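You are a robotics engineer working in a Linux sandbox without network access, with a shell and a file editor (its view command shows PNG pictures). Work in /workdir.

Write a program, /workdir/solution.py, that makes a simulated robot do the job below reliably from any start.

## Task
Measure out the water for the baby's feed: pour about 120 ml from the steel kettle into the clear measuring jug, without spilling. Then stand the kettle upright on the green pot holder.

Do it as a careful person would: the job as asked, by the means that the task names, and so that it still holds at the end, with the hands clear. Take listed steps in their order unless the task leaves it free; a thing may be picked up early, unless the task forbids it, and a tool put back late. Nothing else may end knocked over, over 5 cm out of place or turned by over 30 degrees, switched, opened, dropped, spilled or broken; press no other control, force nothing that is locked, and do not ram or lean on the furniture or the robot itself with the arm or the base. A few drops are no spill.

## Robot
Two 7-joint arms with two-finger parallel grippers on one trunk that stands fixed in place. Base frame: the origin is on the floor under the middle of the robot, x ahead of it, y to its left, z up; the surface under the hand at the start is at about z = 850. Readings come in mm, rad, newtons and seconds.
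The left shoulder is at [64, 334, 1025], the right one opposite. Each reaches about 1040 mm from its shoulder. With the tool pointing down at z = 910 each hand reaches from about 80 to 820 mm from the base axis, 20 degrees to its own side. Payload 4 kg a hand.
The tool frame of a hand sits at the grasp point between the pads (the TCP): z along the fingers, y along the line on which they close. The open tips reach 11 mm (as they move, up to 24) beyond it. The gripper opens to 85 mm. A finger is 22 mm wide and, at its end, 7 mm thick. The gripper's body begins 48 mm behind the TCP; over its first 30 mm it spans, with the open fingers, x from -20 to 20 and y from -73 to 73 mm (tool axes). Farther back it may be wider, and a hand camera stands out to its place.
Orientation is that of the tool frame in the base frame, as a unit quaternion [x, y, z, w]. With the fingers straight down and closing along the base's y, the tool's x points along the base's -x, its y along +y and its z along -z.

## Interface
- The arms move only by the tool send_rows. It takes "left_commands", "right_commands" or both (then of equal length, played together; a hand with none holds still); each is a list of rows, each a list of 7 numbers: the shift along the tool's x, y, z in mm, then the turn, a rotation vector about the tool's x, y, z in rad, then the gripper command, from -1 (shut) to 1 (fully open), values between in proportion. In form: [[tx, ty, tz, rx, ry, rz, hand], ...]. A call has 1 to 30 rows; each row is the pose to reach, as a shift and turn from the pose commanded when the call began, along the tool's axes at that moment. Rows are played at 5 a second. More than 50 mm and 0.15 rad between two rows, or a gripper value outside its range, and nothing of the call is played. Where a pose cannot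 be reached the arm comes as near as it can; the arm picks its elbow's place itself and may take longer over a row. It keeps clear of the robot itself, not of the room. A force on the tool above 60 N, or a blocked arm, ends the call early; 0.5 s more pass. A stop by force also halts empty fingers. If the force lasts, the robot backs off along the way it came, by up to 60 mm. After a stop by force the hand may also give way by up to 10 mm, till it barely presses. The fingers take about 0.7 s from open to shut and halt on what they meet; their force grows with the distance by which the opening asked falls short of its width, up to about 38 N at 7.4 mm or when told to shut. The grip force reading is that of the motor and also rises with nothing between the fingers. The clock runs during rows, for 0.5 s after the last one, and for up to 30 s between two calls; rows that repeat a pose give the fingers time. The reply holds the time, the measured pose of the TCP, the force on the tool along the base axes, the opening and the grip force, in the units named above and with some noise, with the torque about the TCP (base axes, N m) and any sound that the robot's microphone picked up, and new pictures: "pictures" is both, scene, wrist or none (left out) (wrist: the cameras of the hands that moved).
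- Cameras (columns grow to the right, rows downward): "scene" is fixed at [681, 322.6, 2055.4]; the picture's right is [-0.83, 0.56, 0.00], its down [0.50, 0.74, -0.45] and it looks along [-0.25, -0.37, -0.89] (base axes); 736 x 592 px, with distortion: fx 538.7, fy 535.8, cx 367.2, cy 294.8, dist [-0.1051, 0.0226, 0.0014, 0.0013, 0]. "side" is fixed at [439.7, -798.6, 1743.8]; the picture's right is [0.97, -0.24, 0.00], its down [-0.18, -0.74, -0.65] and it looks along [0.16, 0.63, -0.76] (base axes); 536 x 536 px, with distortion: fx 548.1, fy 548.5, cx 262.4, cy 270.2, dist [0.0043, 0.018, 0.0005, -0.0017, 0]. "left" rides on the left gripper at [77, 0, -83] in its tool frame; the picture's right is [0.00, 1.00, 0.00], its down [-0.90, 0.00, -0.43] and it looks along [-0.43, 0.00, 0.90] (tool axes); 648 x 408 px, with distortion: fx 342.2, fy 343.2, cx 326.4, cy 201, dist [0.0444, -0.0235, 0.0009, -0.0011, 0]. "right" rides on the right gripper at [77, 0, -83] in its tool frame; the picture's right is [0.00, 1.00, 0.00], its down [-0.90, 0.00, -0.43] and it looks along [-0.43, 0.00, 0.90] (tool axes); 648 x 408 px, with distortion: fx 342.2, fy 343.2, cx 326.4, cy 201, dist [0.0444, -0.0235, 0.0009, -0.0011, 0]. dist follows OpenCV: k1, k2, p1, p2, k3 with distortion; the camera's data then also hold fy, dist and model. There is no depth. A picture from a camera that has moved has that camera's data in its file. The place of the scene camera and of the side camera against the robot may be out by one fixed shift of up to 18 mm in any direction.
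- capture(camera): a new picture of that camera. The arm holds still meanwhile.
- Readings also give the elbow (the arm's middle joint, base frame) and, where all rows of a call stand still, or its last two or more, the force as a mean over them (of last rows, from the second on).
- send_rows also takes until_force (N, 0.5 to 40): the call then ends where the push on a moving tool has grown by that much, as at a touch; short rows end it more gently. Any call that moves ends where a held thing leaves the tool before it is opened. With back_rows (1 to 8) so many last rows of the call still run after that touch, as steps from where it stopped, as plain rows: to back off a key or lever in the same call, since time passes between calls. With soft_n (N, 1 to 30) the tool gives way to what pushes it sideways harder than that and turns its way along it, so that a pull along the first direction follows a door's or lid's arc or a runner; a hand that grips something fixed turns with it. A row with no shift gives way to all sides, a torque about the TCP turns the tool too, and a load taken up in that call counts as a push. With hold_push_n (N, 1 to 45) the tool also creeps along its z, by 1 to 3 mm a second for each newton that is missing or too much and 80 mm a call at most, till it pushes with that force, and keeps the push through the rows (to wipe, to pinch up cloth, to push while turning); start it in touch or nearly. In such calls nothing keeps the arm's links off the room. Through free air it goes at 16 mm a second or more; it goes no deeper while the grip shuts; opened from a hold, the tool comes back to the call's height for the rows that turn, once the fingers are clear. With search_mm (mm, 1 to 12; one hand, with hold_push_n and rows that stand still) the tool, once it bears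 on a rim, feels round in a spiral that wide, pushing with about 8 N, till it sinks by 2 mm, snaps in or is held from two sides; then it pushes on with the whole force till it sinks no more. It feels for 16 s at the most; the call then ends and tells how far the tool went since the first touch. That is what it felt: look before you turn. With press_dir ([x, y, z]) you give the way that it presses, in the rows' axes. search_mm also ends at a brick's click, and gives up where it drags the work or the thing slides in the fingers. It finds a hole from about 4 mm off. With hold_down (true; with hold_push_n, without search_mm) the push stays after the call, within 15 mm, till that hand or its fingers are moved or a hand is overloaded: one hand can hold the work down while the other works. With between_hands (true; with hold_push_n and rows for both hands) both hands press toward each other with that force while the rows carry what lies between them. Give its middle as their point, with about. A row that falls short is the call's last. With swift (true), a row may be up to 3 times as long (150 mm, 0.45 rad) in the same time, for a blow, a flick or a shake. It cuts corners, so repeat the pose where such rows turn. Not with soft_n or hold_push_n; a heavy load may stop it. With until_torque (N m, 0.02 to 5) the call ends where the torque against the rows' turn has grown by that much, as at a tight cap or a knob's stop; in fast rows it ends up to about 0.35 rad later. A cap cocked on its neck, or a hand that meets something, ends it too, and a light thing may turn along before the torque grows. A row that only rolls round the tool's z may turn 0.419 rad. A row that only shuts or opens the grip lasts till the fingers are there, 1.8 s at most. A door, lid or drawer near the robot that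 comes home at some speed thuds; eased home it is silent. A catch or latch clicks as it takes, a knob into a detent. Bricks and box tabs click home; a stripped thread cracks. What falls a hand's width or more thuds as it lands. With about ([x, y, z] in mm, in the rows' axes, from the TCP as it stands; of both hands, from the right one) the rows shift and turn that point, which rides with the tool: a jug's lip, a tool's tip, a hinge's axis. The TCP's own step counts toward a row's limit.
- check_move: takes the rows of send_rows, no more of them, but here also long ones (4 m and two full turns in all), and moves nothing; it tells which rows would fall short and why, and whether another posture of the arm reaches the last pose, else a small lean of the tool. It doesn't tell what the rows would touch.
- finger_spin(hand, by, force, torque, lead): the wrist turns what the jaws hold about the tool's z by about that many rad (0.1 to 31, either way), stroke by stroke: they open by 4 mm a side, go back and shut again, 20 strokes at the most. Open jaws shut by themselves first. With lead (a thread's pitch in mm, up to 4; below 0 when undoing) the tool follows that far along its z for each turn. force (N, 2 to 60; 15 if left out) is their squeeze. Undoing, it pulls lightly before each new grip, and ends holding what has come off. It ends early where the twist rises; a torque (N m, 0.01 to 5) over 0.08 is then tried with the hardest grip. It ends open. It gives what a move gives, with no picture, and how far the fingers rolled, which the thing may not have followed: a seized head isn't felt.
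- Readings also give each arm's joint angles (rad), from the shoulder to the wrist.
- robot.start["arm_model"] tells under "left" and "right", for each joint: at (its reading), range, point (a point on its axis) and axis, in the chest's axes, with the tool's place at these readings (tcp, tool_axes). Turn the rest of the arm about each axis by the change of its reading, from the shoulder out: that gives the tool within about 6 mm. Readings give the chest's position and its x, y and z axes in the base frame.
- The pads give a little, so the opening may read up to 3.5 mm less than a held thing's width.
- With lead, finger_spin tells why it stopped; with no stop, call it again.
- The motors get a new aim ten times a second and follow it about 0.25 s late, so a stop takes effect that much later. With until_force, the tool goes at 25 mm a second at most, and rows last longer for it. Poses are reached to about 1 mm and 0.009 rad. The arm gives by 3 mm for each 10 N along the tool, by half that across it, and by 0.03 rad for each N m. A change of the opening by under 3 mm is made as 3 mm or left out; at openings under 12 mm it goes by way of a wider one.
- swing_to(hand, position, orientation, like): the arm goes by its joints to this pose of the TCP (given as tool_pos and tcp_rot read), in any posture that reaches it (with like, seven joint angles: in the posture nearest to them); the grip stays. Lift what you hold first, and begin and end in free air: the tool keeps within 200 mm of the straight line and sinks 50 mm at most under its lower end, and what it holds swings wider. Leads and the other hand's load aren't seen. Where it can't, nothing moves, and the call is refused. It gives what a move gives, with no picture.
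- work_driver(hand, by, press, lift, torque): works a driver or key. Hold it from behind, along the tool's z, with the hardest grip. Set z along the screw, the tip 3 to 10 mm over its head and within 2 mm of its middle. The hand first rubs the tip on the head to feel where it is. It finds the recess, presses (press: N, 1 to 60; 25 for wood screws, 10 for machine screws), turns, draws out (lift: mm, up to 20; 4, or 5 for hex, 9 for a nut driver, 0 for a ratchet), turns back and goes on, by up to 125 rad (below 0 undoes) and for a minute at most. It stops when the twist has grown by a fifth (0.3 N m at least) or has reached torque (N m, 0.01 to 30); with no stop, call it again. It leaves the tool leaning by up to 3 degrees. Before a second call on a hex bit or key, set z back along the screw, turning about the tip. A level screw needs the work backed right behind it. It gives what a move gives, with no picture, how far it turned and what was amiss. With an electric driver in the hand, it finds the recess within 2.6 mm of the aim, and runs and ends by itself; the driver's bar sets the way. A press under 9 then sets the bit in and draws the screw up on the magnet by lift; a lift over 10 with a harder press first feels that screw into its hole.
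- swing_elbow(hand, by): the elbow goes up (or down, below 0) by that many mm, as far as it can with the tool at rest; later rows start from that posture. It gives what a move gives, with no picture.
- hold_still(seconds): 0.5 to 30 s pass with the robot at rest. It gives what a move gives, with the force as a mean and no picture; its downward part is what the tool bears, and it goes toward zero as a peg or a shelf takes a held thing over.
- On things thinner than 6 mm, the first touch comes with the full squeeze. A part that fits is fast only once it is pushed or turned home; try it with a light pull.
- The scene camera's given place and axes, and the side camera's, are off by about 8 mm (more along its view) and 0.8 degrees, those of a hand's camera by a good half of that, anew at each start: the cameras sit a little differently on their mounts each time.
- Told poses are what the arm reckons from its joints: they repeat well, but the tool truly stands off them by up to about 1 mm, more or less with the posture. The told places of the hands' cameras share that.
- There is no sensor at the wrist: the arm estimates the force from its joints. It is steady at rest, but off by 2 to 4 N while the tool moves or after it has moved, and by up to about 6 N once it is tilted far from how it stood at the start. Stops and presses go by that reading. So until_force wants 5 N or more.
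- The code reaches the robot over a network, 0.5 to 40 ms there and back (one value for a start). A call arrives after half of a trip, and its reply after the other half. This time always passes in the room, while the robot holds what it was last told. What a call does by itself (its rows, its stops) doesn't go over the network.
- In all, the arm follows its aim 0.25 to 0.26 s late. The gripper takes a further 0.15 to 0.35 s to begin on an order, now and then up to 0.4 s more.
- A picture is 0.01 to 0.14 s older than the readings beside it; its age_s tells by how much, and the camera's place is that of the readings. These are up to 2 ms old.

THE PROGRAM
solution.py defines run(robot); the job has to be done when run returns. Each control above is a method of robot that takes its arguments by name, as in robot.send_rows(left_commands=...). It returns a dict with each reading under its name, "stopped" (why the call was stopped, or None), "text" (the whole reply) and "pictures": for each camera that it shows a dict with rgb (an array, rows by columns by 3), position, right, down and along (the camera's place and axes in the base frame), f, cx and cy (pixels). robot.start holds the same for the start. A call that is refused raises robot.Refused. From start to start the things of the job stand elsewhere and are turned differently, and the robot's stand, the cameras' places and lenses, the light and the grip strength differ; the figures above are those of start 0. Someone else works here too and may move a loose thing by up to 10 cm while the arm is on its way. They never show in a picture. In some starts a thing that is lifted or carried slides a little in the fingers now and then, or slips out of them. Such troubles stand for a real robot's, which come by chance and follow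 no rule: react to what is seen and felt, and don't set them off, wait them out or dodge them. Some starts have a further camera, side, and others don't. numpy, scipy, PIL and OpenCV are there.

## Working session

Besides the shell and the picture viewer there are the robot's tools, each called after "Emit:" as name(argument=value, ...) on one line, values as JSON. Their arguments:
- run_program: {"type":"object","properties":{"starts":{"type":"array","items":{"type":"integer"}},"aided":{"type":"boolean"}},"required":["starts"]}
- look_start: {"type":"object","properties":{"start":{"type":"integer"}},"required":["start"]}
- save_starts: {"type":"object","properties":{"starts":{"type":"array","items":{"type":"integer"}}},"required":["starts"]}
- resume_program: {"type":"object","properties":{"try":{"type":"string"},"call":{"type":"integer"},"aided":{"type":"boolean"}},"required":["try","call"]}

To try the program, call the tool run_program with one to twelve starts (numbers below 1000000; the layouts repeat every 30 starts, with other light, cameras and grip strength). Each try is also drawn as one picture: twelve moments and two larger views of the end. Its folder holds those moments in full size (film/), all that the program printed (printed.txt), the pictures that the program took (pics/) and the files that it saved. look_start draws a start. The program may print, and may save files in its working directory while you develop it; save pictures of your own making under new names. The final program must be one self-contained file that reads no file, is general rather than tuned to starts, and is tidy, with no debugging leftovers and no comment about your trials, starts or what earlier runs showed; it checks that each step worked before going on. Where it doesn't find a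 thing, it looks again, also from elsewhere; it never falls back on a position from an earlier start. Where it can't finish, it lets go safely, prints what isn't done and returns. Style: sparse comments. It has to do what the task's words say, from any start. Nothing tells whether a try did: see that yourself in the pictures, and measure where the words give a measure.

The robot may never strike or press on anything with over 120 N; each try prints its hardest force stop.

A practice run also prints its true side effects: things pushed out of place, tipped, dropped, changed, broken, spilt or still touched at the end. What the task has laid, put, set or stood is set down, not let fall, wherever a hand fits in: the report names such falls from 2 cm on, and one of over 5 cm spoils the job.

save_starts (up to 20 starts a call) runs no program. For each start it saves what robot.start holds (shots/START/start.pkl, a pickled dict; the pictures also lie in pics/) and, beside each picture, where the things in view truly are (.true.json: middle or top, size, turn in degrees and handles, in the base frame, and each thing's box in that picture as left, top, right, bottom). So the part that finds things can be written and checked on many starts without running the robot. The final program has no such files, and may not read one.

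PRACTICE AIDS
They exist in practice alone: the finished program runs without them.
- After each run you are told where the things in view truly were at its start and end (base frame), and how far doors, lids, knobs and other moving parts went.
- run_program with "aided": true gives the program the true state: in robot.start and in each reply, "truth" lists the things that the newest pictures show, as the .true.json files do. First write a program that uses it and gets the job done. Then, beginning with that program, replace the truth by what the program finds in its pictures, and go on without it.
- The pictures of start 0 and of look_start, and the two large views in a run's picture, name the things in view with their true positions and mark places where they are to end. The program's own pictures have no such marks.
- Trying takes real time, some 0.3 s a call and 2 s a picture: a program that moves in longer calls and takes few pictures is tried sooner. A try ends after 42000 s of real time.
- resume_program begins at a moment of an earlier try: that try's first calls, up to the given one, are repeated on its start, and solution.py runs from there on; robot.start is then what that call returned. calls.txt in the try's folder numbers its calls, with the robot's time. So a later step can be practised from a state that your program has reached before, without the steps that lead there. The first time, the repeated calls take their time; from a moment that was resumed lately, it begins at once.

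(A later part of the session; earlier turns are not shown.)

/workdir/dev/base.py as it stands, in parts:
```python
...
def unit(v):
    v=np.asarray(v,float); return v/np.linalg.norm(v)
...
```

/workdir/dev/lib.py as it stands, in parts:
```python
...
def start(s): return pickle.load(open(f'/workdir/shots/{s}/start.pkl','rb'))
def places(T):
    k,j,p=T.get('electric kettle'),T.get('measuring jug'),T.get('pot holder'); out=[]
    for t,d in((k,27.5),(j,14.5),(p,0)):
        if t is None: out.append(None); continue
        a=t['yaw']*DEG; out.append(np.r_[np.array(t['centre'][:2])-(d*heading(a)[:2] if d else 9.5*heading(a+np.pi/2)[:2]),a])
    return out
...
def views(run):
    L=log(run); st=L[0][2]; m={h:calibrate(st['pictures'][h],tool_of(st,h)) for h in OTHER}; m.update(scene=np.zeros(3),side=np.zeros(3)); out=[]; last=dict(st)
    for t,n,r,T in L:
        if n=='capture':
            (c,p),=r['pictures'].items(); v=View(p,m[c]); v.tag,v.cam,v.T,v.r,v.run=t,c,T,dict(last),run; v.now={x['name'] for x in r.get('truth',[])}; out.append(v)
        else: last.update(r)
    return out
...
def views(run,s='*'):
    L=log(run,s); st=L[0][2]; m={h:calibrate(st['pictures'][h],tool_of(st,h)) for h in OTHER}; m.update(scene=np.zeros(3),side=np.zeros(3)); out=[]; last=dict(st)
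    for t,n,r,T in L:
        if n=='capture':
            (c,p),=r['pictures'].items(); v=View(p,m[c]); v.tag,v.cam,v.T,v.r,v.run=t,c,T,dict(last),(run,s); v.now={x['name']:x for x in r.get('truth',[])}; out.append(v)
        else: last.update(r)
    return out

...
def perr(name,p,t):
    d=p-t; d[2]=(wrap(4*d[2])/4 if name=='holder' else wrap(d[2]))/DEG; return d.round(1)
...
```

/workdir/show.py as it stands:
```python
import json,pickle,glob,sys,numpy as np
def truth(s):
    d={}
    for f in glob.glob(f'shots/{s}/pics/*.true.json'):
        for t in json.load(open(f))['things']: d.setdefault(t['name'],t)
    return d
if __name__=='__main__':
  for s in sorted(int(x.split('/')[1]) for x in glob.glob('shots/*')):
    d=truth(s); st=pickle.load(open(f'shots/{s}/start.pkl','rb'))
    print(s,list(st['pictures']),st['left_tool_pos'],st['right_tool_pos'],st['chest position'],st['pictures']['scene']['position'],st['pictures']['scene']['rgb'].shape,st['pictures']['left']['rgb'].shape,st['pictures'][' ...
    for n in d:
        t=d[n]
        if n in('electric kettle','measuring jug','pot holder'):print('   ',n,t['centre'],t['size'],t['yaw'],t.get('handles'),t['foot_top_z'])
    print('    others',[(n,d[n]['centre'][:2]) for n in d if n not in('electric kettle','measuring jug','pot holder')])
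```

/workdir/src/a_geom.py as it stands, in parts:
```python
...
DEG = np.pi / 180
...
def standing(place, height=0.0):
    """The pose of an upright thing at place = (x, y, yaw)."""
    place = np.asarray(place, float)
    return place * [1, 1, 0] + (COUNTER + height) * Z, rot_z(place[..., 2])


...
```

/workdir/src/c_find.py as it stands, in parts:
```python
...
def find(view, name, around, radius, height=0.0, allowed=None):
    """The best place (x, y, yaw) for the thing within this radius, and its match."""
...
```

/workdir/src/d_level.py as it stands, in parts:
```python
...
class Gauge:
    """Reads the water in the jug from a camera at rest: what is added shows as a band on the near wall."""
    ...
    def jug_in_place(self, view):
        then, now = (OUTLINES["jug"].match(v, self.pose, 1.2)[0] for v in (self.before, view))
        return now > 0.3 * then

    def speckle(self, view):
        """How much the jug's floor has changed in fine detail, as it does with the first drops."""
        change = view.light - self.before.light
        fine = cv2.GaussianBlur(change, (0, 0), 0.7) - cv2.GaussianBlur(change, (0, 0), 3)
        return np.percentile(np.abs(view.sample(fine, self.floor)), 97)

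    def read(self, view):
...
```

```bash
cd /workdir && for s in 0 2 7 15 21; do echo "== $s"; cat runs/020_start$s/printed.txt | cut -c1-190; done
```

```text
== 0
38.0 tow right 45.0 [ 722.32 -319.35   -0.24] [ 722.32 -319.35   -0.94]
44.6 shut gap 41.6 35.2 Fz 2.51 (0, -14.0, [750.0, -325.0, 946.0])
47.5 MOVED electric kettle [750.0, -325.0, 946.0] -14.0 [737.0, -342.0, 946.0] -53.0 send_rows
52.8 [ 720.45 -320.04   -0.93]
64.1 take Hold(hand='right', side=1, pitch=np.float64(0.3839724354387525))
72.1 shut gap 26.4 38.3 Fz 1.28 (1, -52.0, [738.0, -344.0, 947.0])
75.6 lift25 gap 26.4 37.6 Fz -9.76 est -2.4 true -2.9 rot [1. 0. 2.] slide [ 2.  1. -0.] lip [ 2. -6.  1.] 2
79.6 lifted gap 30.0 37.7 Fz -9.89 est 6.2 true 0.9 rot [-5.  5. -1.] slide [  0.  -0. -11.] lip [ 7. 11.  8.] 2
79.6 pour 1.317859168034032 330.0 0
93.8 ready gap 28.4 37.7 Fz -9.7 est 1.4 true -6.0 rot [ 0.  7. -2.] slide [ -0.   3. -17.] lip [10.  8.  9.] 2
98.0 dry 0.028 gap 28.4 38.0 Fz -9.7 est 24.8 true 17.4 rot [ 1.  7. -2.] slide [ -0.   3. -17.] lip [ 6.  9. 13.] 2
125.1 onset 85.0 0.071 gap 22.4 38.3 Fz -9.7 est 85.0 true 72.9 rot [ 2. 12. -2.] slide [ -4.   1. -21.] lip [-18.   6.  18.] 2
132.1 sip 85.0 ml 51 gap 22.4 37.3 Fz -9.52 est 78.4 true 66.2 rot [ 1. 12. -2.] slide [ -4.   1. -21.] lip [-16.   6.  20.] 2
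140.2 sip 86.7 ml 88 gap 22.4 37.9 Fz -10.17 est 80.0 true 67.9 rot [ 2. 12. -2.] slide [ -3.   1. -21.] lip [-17.   6.  20.] 2
148.3 sip 87.8 ml 115 gap 22.4 37.9 Fz -9.27 est 81.1 true 68.9 rot [ 2. 12. -2.] slide [ -3.   1. -21.] lip [-18.   6.  20.] 2
159.6 poured ml 120 gap 25.2 37.6 Fz -9.27 est 0.9 true -10.0 rot [ 0. 11. -3.] slide [ -3.   0. -23.] lip [14.  9. 15.] 2
168.2 set down True 1.1768452779052216 [385. 315.   0.]
179.7 above gap 25.2 37.6 Fz -9.27 est -4.7 true -14.5 rot [-0. 10. -2.] slide [ -3.   0. -23.] lip [13.  9. 10.] 2
184.1 low gap 25.2 37.4 Fz -8.1 est -0.1 true -9.9 rot [-0. 10. -3.] slide [ -3.   0. -23.] lip [13.  9. 11.] 2
187.4 stopped in row 14 (right hand): the force on the tool changed by as much as was asked; the commanded pose now lies on the row's line, as far along as the tool got
188.6 touch gap 26.0 37.3 Fz -8.1 est 1.5 true -8.5 rot [ 1. 10. -3.] slide [ -3.   2. -22.] lip [13. 10. 13.] 2
191.0 MOVED pot holder [383.0, 315.0, 856.0] -155.0 [392.0, 314.0, 856.0] -156.0 send_rows
196.3 [377.54 324.44  -0.05] [385. 315.   0.]
196.3 calls 139
== 2
39.9 take Hold(hand='right', side=-1, pitch=np.float64(0.20943951023931956))
47.8 shut gap 27.2 26.3 Fz -1.01 (1, 67.0, [741.0, -300.0, 947.0])
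51.4 lift25 gap 28.0 26.1 Fz -12.55 est 0.9 true 0.0 rot [-0.  1. -0.] slide [ 2. -0. -1.] lip [3. 0. 2.] 2
55.3 lifted gap 28.4 26.8 Fz -11.87 est 0.6 true -0.7 rot [-0.  1.  0.] slide [ 2.  0. -1.] lip [ 3. -1.  4.] 2
55.3 pour 0.5864783817548772 135.0 0
70.3 ready gap 28.8 26.3 Fz -14.36 est 2.3 true 0.9 rot [0. 1. 0.] slide [ 2.  0. -1.] lip [3. 0. 4.] 2
75.8 dry 0.030 gap 28.8 26.9 Fz -14.36 est 24.7 true 23.3 rot [ 1.  1. -0.] slide [ 1.  0. -1.] lip [1. 1. 5.] 2
102.0 onset 73.0 0.114 gap 21.2 26.6 Fz -14.36 est 72.9 true 72.8 rot [-2.  0. -2.] slide [ 1. -0. -5.] lip [ 5.  8. -0.] 2
109.3 sip 73.0 ml 0 gap 21.2 26.5 Fz -12.73 est 66.3 true 66.1 rot [-2.  0. -2.] slide [ 1. -0. -5.] lip [ 5.  8. -0.] 2
117.5 sip 76.0 ml 51 gap 21.2 27.2 Fz -12.7 est 68.9 true 67.3 rot [-2.  2. -1.] slide [ 0. -0. -6.] lip [1. 8. 2.] 2
125.6 sip 77.7 ml 86 gap 21.2 26.6 Fz -12.43 est 70.5 true 69.1 rot [-2.  1. -2.] slide [ 0. -0. -6.] lip [2. 9. 2.] 2
133.8 sip 78.9 ml 108 gap 21.2 27.0 Fz -11.72 est 71.9 true 70.4 rot [-2.  1. -2.] slide [ 0.  0. -5.] lip [1. 8. 2.] 2
142.1 sip 79.3 ml 77 gap 21.2 26.7 Fz -12.07 est 72.6 true 71.0 rot [-2.  2. -1.] slide [ 1.  0. -5.] lip [1. 7. 3.] 2
150.4 sip 81.0 ml 159 gap 21.2 27.0 Fz -10.4 est 74.1 true 72.7 rot [-2.  1. -2.] slide [ 1. -0. -6.] lip [2. 8. 3.] 2
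162.6 poured ml 153 gap 22.4 26.8 Fz -10.4 est 0.0 true -1.5 rot [-2.  2. -1.] slide [ 1. -0. -6.] lip [ 3.  7. -0.] 2
167.9 set down False 1.7825977467524363 [ 630.   -170.      3.14]
183.1 above gap 24.0 27.0 Fz -10.4 est -7.7 true -10.0 rot [-1.  2. -2.] slide [ 2.  0. -6.] lip [5. 9. 1.] 2
187.0 low gap 24.0 26.6 Fz -11.5 est -0.2 true -2.0 rot [-0.  2. -3.] slide [ 1. -0. -6.] lip [ 4. 10.  0.] 2
190.9 stopped in row 17 (right hand): the force on the tool changed by as much as was asked; the commanded pose now lies on the row's line, as far along as the tool got
192.0 touch gap 24.0 26.5 Fz -7.87 est -0.2 true -2.5 rot [-0.  2. -3.] slide [ 1.  0. -6.] lip [ 5. 10.  2.] 2
200.2 [ 632.48 -174.96    3.11] [ 630.   -170.      3.14]
218.5 take Hold(hand='left', side=1, pitch=np.float64(0.3839724354387525))
227.4 shut gap 26.8 26.8 Fz -2.26 (1, 178.0, [603.0, -173.0, 947.0])
230.8 lift25 gap 26.8 26.4 Fz -11.12 est -1.1 true -1.9 rot [-1.  1.  1.] slide [ 2. -1. -0.] lip [ 3. -5.  3.] 2
235.4 lifted gap 26.8 26.7 Fz -11.12 est -0.0 true -1.1 rot [-1.  1.  2.] slide [ 2. -1. -1.] lip [ 4. -6.  3.] 2
235.4 set down True 0.30188580038383916 [595.   408.     3.67]
235.4 travel right 53.058379819095045 no free way
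253.5 above gap 26.8 26.5 Fz -11.12 est -1.3 true -2.1 rot [-1.  1.  1.] slide [ 3.  0. -0.] lip [ 4. -4.  2.] 2
257.3 low gap 26.8 26.8 Fz -10.12 est -0.2 true -0.9 rot [-1.  1.  1.] slide [ 2. -1. -0.] lip [ 3. -4.  2.] 2
261.9 stopped in row 21 (left hand): the force on the tool changed by as much as was asked; the commanded pose now lies on the row's line, as far along as the tool got
263.1 touch gap 26.8 27.5 Fz -8.33 est -0.0 true -1.0 rot [-1.  1.  1.] slide [ 2. -0. -0.] lip [ 3. -4.  3.] 2
270.2 [591.57 409.16  -2.6 ] [595.   408.     3.67]
270.2 calls 171
== 7
40.0 tow right -65.0 [1012.96 -334.45   -2.5 ] [ 811.85 -394.9    -2.15]
47.0 shut gap 31.9 35.4 Fz 0.98 (0, -143.0, [990.0, -351.0, 946.0])
51.5 MOVED electric kettle [990.0, -351.0, 946.0] -143.0 [811.0, -425.0, 946.0] -132.0 send_rows
57.0 [ 828.4  -404.56   -2.3 ]
68.1 take Hold(hand='right', side=1, pitch=np.float64(0.20943951023931956))
76.8 shut gap 26.4 36.0 Fz -0.27 (1, -131.0, [809.0, -427.0, 947.0])
80.3 lift25 gap 26.4 35.8 Fz -11.13 est -2.0 true -2.5 rot [-0.  0.  1.] slide [ 2.  2. -0.] lip [ 3. -0.  1.] 2
84.1 lifted gap 26.8 35.6 Fz -10.77 est 0.9 true -0.2 rot [-0.  1.  0.] slide [ 2.  1. -1.] lip [4. 1. 3.] 2
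84.1 pour 0.5871052608450492 300.0 0
105.7 ready gap 27.3 36.2 Fz -9.36 est -0.3 true -1.9 rot [-1.  2.  1.] slide [ 2.  2. -0.] lip [4. 1. 6.] 2
110.7 dry 0.012 gap 27.3 35.6 Fz -9.36 est 24.6 true 23.1 rot [-0.  2.  0.] slide [2. 2. 0.] lip [1. 2. 7.] 2
132.2 onset 67.0 0.063 gap 21.1 36.1 Fz -9.36 est 66.7 true 67.2 rot [ 2. -1.  0.] slide [ 1.  2. -3.] lip [ 5. -2. -1.] 2
139.3 sip 67.0 ml 0 gap 21.1 36.1 Fz -10.35 est 60.2 true 60.4 rot [ 2. -0.  0.] slide [ 2.  2. -4.] lip [ 5. -2. -1.] 2
147.5 sip 70.0 ml 0 gap 21.1 35.8 Fz -8.65 est 63.1 true 63.2 rot [ 2. -0.  1.] slide [ 1.  2. -4.] lip [ 4. -2. -1.] 2
155.8 sip 73.0 ml 84 gap 21.1 35.6 Fz -8.82 est 66.0 true 66.3 rot [ 2. -0.  1.] slide [ 2.  2. -3.] lip [ 5. -2. -1.] 2
164.1 sip 73.9 ml 120 gap 21.1 36.0 Fz -8.88 est 66.9 true 66.9 rot [2. 0. 1.] slide [ 1.  2. -3.] lip [ 3. -3. -0.] 2
173.5 poured ml 120 gap 22.0 36.0 Fz -8.88 est 1.2 true 0.4 rot [ 2.  1. -0.] slide [ 1.  2. -4.] lip [ 2.  0. -1.] 2
179.4 set down False 2.782307411806115 [600.   160.     4.71]
193.6 above gap 24.9 36.0 Fz -8.88 est -5.7 true -8.3 rot [2. 3. 1.] slide [ 2.  1. -7.] lip [ 5. -4.  2.] 2
197.4 low gap 26.8 35.9 Fz -9.47 est 4.5 true -1.1 rot [ 4.  6. -0.] slide [  1.  -0. -12.] lip [ 8. -6.  8.] 2
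200.6 stopped in row 13 (right hand): the force on the tool changed by as much as was asked; the commanded pose now lies on the row's line, as far along as the tool got
201.7 touch gap 26.8 36.2 Fz -5.17 est 3.9 true -2.3 rot [3. 6. 0.] slide [  0.  -1. -12.] lip [ 9. -6. 10.] 2
210.0 [601.   159.5   -1.57] [600.   160.     4.71]
229.6 take Hold(hand='left', side=1, pitch=np.float64(0.20943951023931956))
237.7 shut gap 26.8 36.3 Fz -4.42 (1, -90.0, [602.0, 130.0, 947.0])
241.1 lift25 gap 26.8 35.6 Fz -12.68 est -1.2 true -1.9 rot [ 1.  1. -1.] slide [ 2. -0.  0.] lip [3. 2. 3.] 2
244.9 lifted gap 26.8 35.9 Fz -14.44 est 0.1 true -0.8 rot [ 1.  1. -0.] slide [ 2. -0. -0.] lip [3. 1. 3.] 2
244.9 set down True 0.09344626497033115 [586.   401.     5.24]
244.9 no hand can get a view of the holder
247.2 above gap 26.4 36.0 Fz -14.44 est -2.2 true -3.7 rot [-3.  2. -1.] slide [ 2. -2. -4.] lip [4. 4. 2.] 2
250.9 low gap 26.4 36.0 Fz -12.98 est -0.1 true -1.4 rot [-2.  1. -1.] slide [ 2. -1. -4.] lip [3. 4. 1.] 2
255.3 stopped in row 20 (left hand): the force on the tool changed by as much as was asked; the commanded pose now lies on the row's line, as far along as the tool got
256.4 touch gap 26.4 35.0 Fz -11.51 est -0.3 true -2.1 rot [-2.  2. -1.] slide [ 2. -2. -3.] lip [4. 6. 3.] 2
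263.6 [586.67 400.05  -1.06] [586.   401.     5.24]
263.6 calls 164
== 15
35.7 take Hold(hand='right', side=1, pitch=np.float64(0.20943951023931956))
44.5 shut gap 27.2 30.8 Fz -0.19 (1, -173.0, [520.0, -959.0, 947.0])
47.9 lift25 gap 28.0 30.6 Fz -9.82 est 1.2 true 0.0 rot [-2.  1.  1.] slide [ 2. -0. -1.] lip [ 3. -3.  3.] 2
51.7 lifted gap 28.4 30.9 Fz -10.75 est 0.7 true -0.8 rot [-2.  1.  1.] slide [ 1. -0. -1.] lip [ 3. -3.  4.] 2
51.7 pour 1.0457600284932176 300.0 25
70.2 ready gap 28.8 30.9 Fz -13.79 est 2.3 true 0.8 rot [-1.  1. -0.] slide [ 3. -1. -2.] lip [5. 2. 4.] 2
76.4 dry 0.033 gap 30.4 30.5 Fz -13.79 est 25.1 true 23.4 rot [-2.  2. -1.] slide [ 3. -4. -4.] lip [4. 1. 4.] 2
100.7 onset 73.0 0.072 gap 21.6 30.7 Fz -13.79 est 72.9 true 70.9 rot [2. 2. 1.] slide [ 2. -5. -6.] lip [  1. -12.   5.] 2
107.8 sip 73.0 ml 26 gap 21.6 30.8 Fz -13.79 est 66.0 true 63.5 rot [2. 3. 1.] slide [ 2. -5. -7.] lip [  0. -12.   6.] 2
115.9 sip 75.4 ml 51 gap 21.6 30.8 Fz -13.61 est 68.2 true 64.6 rot [2. 4. 1.] slide [ 1. -5. -6.] lip [ -4. -12.   8.] 2
124.3 sip 78.4 ml 102 gap 22.0 29.8 Fz -12.66 est 71.4 true 66.3 rot [3. 5. 0.] slide [ 1. -8. -6.] lip [ -8. -13.  12.] 2
132.5 sip 79.1 ml 119 gap 22.0 29.9 Fz -11.75 est 72.2 true 67.2 rot [3. 5. 0.] slide [ 1. -8. -7.] lip [ -8. -13.  11.] 2
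145.5 poured ml 119 gap 30.4 25.3 Fz -11.75 est 0.8 true -7.3 rot [ 6.  8. -0.] slide [  1. -16.  -7.] lip [ 13. -24.  21.] 2
150.3 set down True 0.7802258705123652 [ 804.   -219.      3.93]
174.8 above gap 32.1 24.7 Fz -11.75 est 7.3 true -1.2 rot [5. 9. 2.] slide [ -1. -17.  -7.] lip [ 10. -31.  23.] 2
178.6 low gap 32.1 24.5 Fz -11.3 est -0.0 true -8.5 rot [5. 9. 2.] slide [ -1. -17.  -8.] lip [ 13. -32.  21.] 2
183.3 stopped in row 21 (right hand): the force on the tool changed by as much as was asked; the commanded pose now lies on the row's line, as far along as the tool got
184.4 touch gap 32.1 24.5 Fz -8.21 est -0.3 true -9.0 rot [4. 9. 2.] slide [ -1. -17.  -8.] lip [ 13. -30.  22.] 2
186.3 MOVED electric kettle [771.0, -224.0, 963.0] -133.0 [780.0, -230.0, 957.0] -136.0 send_rows
186.3 MOVED pot holder [804.0, -219.0, 856.0] 55.0 [797.0, -226.0, 856.0] 55.0 send_rows
192.3 [ 799.78 -210.9    -2.37] [ 804.   -219.      3.93]
192.3 calls 133
== 21
36.1 tow right 25.0 [ 708.7  -329.65   -0.12] [ 603.53 -147.88    0.58]
42.6 shut gap 42.5 21.9 Fz -0.51 (0, -7.0, [736.0, -333.0, 946.0])
48.5 MOVED electric kettle [736.0, -333.0, 946.0] -7.0 [627.0, -133.0, 947.0] 33.0 send_rows
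54.2 [ 603.94 -146.98    0.58]
68.6 take Hold(hand='left', side=-1, pitch=np.float64(0.3839724354387525))
76.7 shut gap 27.4 24.9 Fz 2.83 (1, 33.0, [628.0, -131.0, 947.0])
80.8 lift25 gap 27.8 25.2 Fz -9.44 est 0.7 true -0.2 rot [ 0.  1. -0.] slide [ 2.  0. -1.] lip [3. 1. 3.] 2
84.8 lifted gap 28.5 24.8 Fz -8.27 est 1.0 true -0.2 rot [ 1.  1. -0.] slide [ 2.  1. -1.] lip [4. 1. 4.] 2
84.8 pour 0.5486245312572667 14.999999999999998 0
101.0 ready gap 28.9 25.1 Fz -7.99 est 2.1 true 1.0 rot [ 1.  1. -1.] slide [ 2.  0. -1.] lip [3. 3. 3.] 2
105.7 dry 0.010 gap 28.9 25.2 Fz -7.99 est 24.7 true 23.5 rot [ 1.  1. -1.] slide [ 2.  0. -1.] lip [2. 2. 5.] 2
133.5 onset 70.0 0.083 gap 21.1 24.3 Fz -7.99 est 69.8 true 70.5 rot [-2. -1. -3.] slide [ 2.  1. -4.] lip [ 7. 13. -1.] 2
140.6 sip 70.0 ml 0 gap 21.1 24.5 Fz -7.68 est 62.9 true 63.5 rot [-2. -1. -3.] slide [ 1.  0. -4.] lip [ 6. 13. -2.] 2
148.9 sip 73.0 ml 44 gap 21.1 24.6 Fz -7.65 est 66.0 true 65.1 rot [-2.  1. -2.] slide [ 1.  0. -4.] lip [ 2. 11.  2.] 2
157.1 sip 74.9 ml 77 gap 21.1 25.1 Fz -7.5 est 67.9 true 67.1 rot [-2.  1. -2.] slide [ 1.  1. -4.] lip [ 3. 11.  1.] 2
165.2 sip 76.8 ml 117 gap 21.1 24.9 Fz -6.46 est 69.7 true 68.6 rot [-2.  1. -2.] slide [ 1.  0. -5.] lip [ 2. 12.  2.] 2
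176.7 poured ml 122 gap 24.4 24.6 Fz -6.46 est 0.7 true -1.7 rot [ 1.  2. -2.] slide [ 1.  1. -5.] lip [4. 8. 3.] 2
186.2 set down True 0.37741683437566526 [535.   379.     1.05]
202.0 above gap 25.5 24.7 Fz -6.46 est -4.0 true -6.6 rot [ 2.  3. -2.] slide [ 1.  1. -5.] lip [5. 6. 4.] 2
205.8 low gap 25.5 25.4 Fz -6.95 est 0.0 true -2.4 rot [ 2.  2. -2.] slide [ 1.  1. -6.] lip [5. 6. 3.] 2
209.9 stopped in row 18 (left hand): the force on the tool changed by as much as was asked; the commanded pose now lies on the row's line, as far along as the tool got
211.0 touch gap 25.5 24.5 Fz -6.45 est -0.1 true -2.4 rot [ 2.  2. -2.] slide [ 2.  1. -5.] lip [5. 5. 3.] 2
219.2 [528.43 381.68   1.01] [535.   379.     1.05]
219.2 calls 141
```

```bash
cd /workdir && export OMP_NUM_THREADS=1 && cat > /tmp/g1.py <<'E'
exec(open('/workdir/dev/lib.py').read())
for s in (0,2,7,15,21):
    V=views(20,s,('empty','dry','seek','sip','poured'))
    e=[v for v in V if v.tag=='empty'][-1]; t=places(e.T)[1]; p,m=find(e,'jug',t,60)
    d=e.eye-standing(p)[0]
    G=Gauge(e,p,0); print(s,perr('jug',p,t),round(m,2),'d',np.linalg.norm(d).round(),'el',(np.arcsin(unit(d)[2])/DEG).round())
    print('  speckle',' '.join('%.3f'%G.speckle(v) for v in V if v.tag in('dry','seek')))
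    print('  dry reads',' '.join('%.0f'%G.read(v) for v in V if v.tag in('dry','seek')))
    print('  reads',' '.join('%.0f%s'%(G.read(v),'' if G.jug_in_place(v) else '!') for v in V if v.tag in('sip','poured')))
for s in range(30):
    P=start(s)['pictures']; print(s,np.round(P['scene']['position']),round(P['scene']['f']),np.round(P['side']['position']) if 'side' in P else None)
E
python /tmp/g1.py
```

```text
0 [0.8 1.1 0.1] 0.5 d 327.0 el 41.0
  speckle 0.028 0.027 0.028 0.026 0.027 0.028 0.026 0.027 0.028 0.027 0.026 0.024 0.027 0.027 0.028 0.027 0.027 0.026 0.037 0.068
  dry reads 0 0 0 0 0 0 0 0 0 0 0 0 0 0 0 0 0 0 0 0
  reads 55 93 126 124
2 [ 1.2 -0.2  1.1] 0.54 d 315.0 el 36.0
  speckle 0.030 0.031 0.031 0.031 0.033 0.033 0.031 0.034 0.033 0.034 0.035 0.035 0.036 0.033 0.036 0.117
  dry reads 0 0 0 0 0 0 0 0 0 0 0 0 0 0 0 0
  reads 18 55 89 120 139 168 164
7 [ 0.3 -3.2 -1.1] 0.87 d 330.0 el 41.0
  speckle 0.012 0.011 0.011 0.012 0.012 0.012 0.012 0.012 0.011 0.012 0.012 0.012 0.012 0.069
  dry reads 0 0 0 0 0 0 0 0 0 0 0 0 0 0
  reads 0 16 91 128 128
15 [-1.2 -1.3 -2.9] 0.79 d 329.0 el 42.0
  speckle 0.033 0.033 0.033 0.034 0.033 0.034 0.034 0.034 0.034 0.035 0.033 0.035 0.033 0.034 0.034 0.074
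  dry reads 0 0 0 0 0 0 0 0 0 0 0 0 0 0 0 0
  reads 0 55 108 122 124
21 [ 1.5 -1.   0.5] 0.56 d 334.0 el 41.0
  speckle 0.009 0.010 0.009 0.009 0.009 0.010 0.009 0.009 0.009 0.010 0.010 0.009 0.009 0.014 0.084
  dry reads 0 0 0 0 0 0 0 0 0 0 0 0 0 0 0
  reads 0 49 78 117 122
0 [ 681.  323. 2055.] 539 [ 440. -799. 1744.]
1 [ 688. -190. 2182.] 410 [1022.  687. 1899.]
2 [ 479.   42. 2115.] 624 [1056. -727. 1648.]
3 [ 476.  -90. 2135.] 525 [ 944.  789. 1674.]
4 [ 444.   12. 2079.] 613 [-107. -811. 1990.]
5 [ 710.   76. 2107.] 552 [ 612. -726. 1865.]
6 [ 981. -220. 2040.] 529 [ 675.  567. 1898.]
7 [ 784. -379. 2087.] 400 [ 953.  811. 1784.]
8 [ 764.  247. 2106.] 471 [ 926.  805. 1666.]
9 [ 481.  261. 2039.] 554 [ 830. -891. 2126.]
10 [ 743. -216. 2019.] 529 [ 714.  655. 1674.]
11 [ 596.  151. 2117.] 551 [1074. -469. 1900.]
12 [ 359.   63. 2115.] 409 [ 900. -559. 1897.]
13 [ 214. -206. 2064.] 484 [ 815. -630. 1855.]
14 [ 352.   41. 2106.] 447 [ 557. -903. 1723.]
15 [ 279. -517. 2157.] 498 [1293.   35. 1688.]
16 [ 889. -341. 2103.] 576 [1441.  195. 1977.]
17 [ 757.  -30. 2194.] 581 [1046. -880. 1628.]
18 [ 282. -208. 2063.] 695 [1113.  692. 1607.]
19 [ 525. -456. 2095.] 527 [-571. -886. 2320.]
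20 [ 410.   50. 2046.] 679 [ 762. -968. 2069.]
21 [ 218. -236. 2033.] 642 [ 572. -811. 1741.]
22 [1000.  287. 2297.] 718 [1043. -160. 1852.]
23 [ 577.  220. 2087.] 593 [ 931. -585. 1859.]
24 [ 657.  -48. 2114.] 565 [ 618.  532. 1931.]
25 [ 564. -180. 2168.] 596 [ 810. 1114. 2053.]
26 [ 362.  267. 1964.] 520 [  956. -1038.  2307.]
27 [ 596. -178. 2098.] 485 [ 941.  612. 2179.]
28 [ 789.  272. 1968.] 606 [1038. -555. 1693.]
29 [ 289. -266. 2060.] 645 [ 580.  833. 2157.]
```

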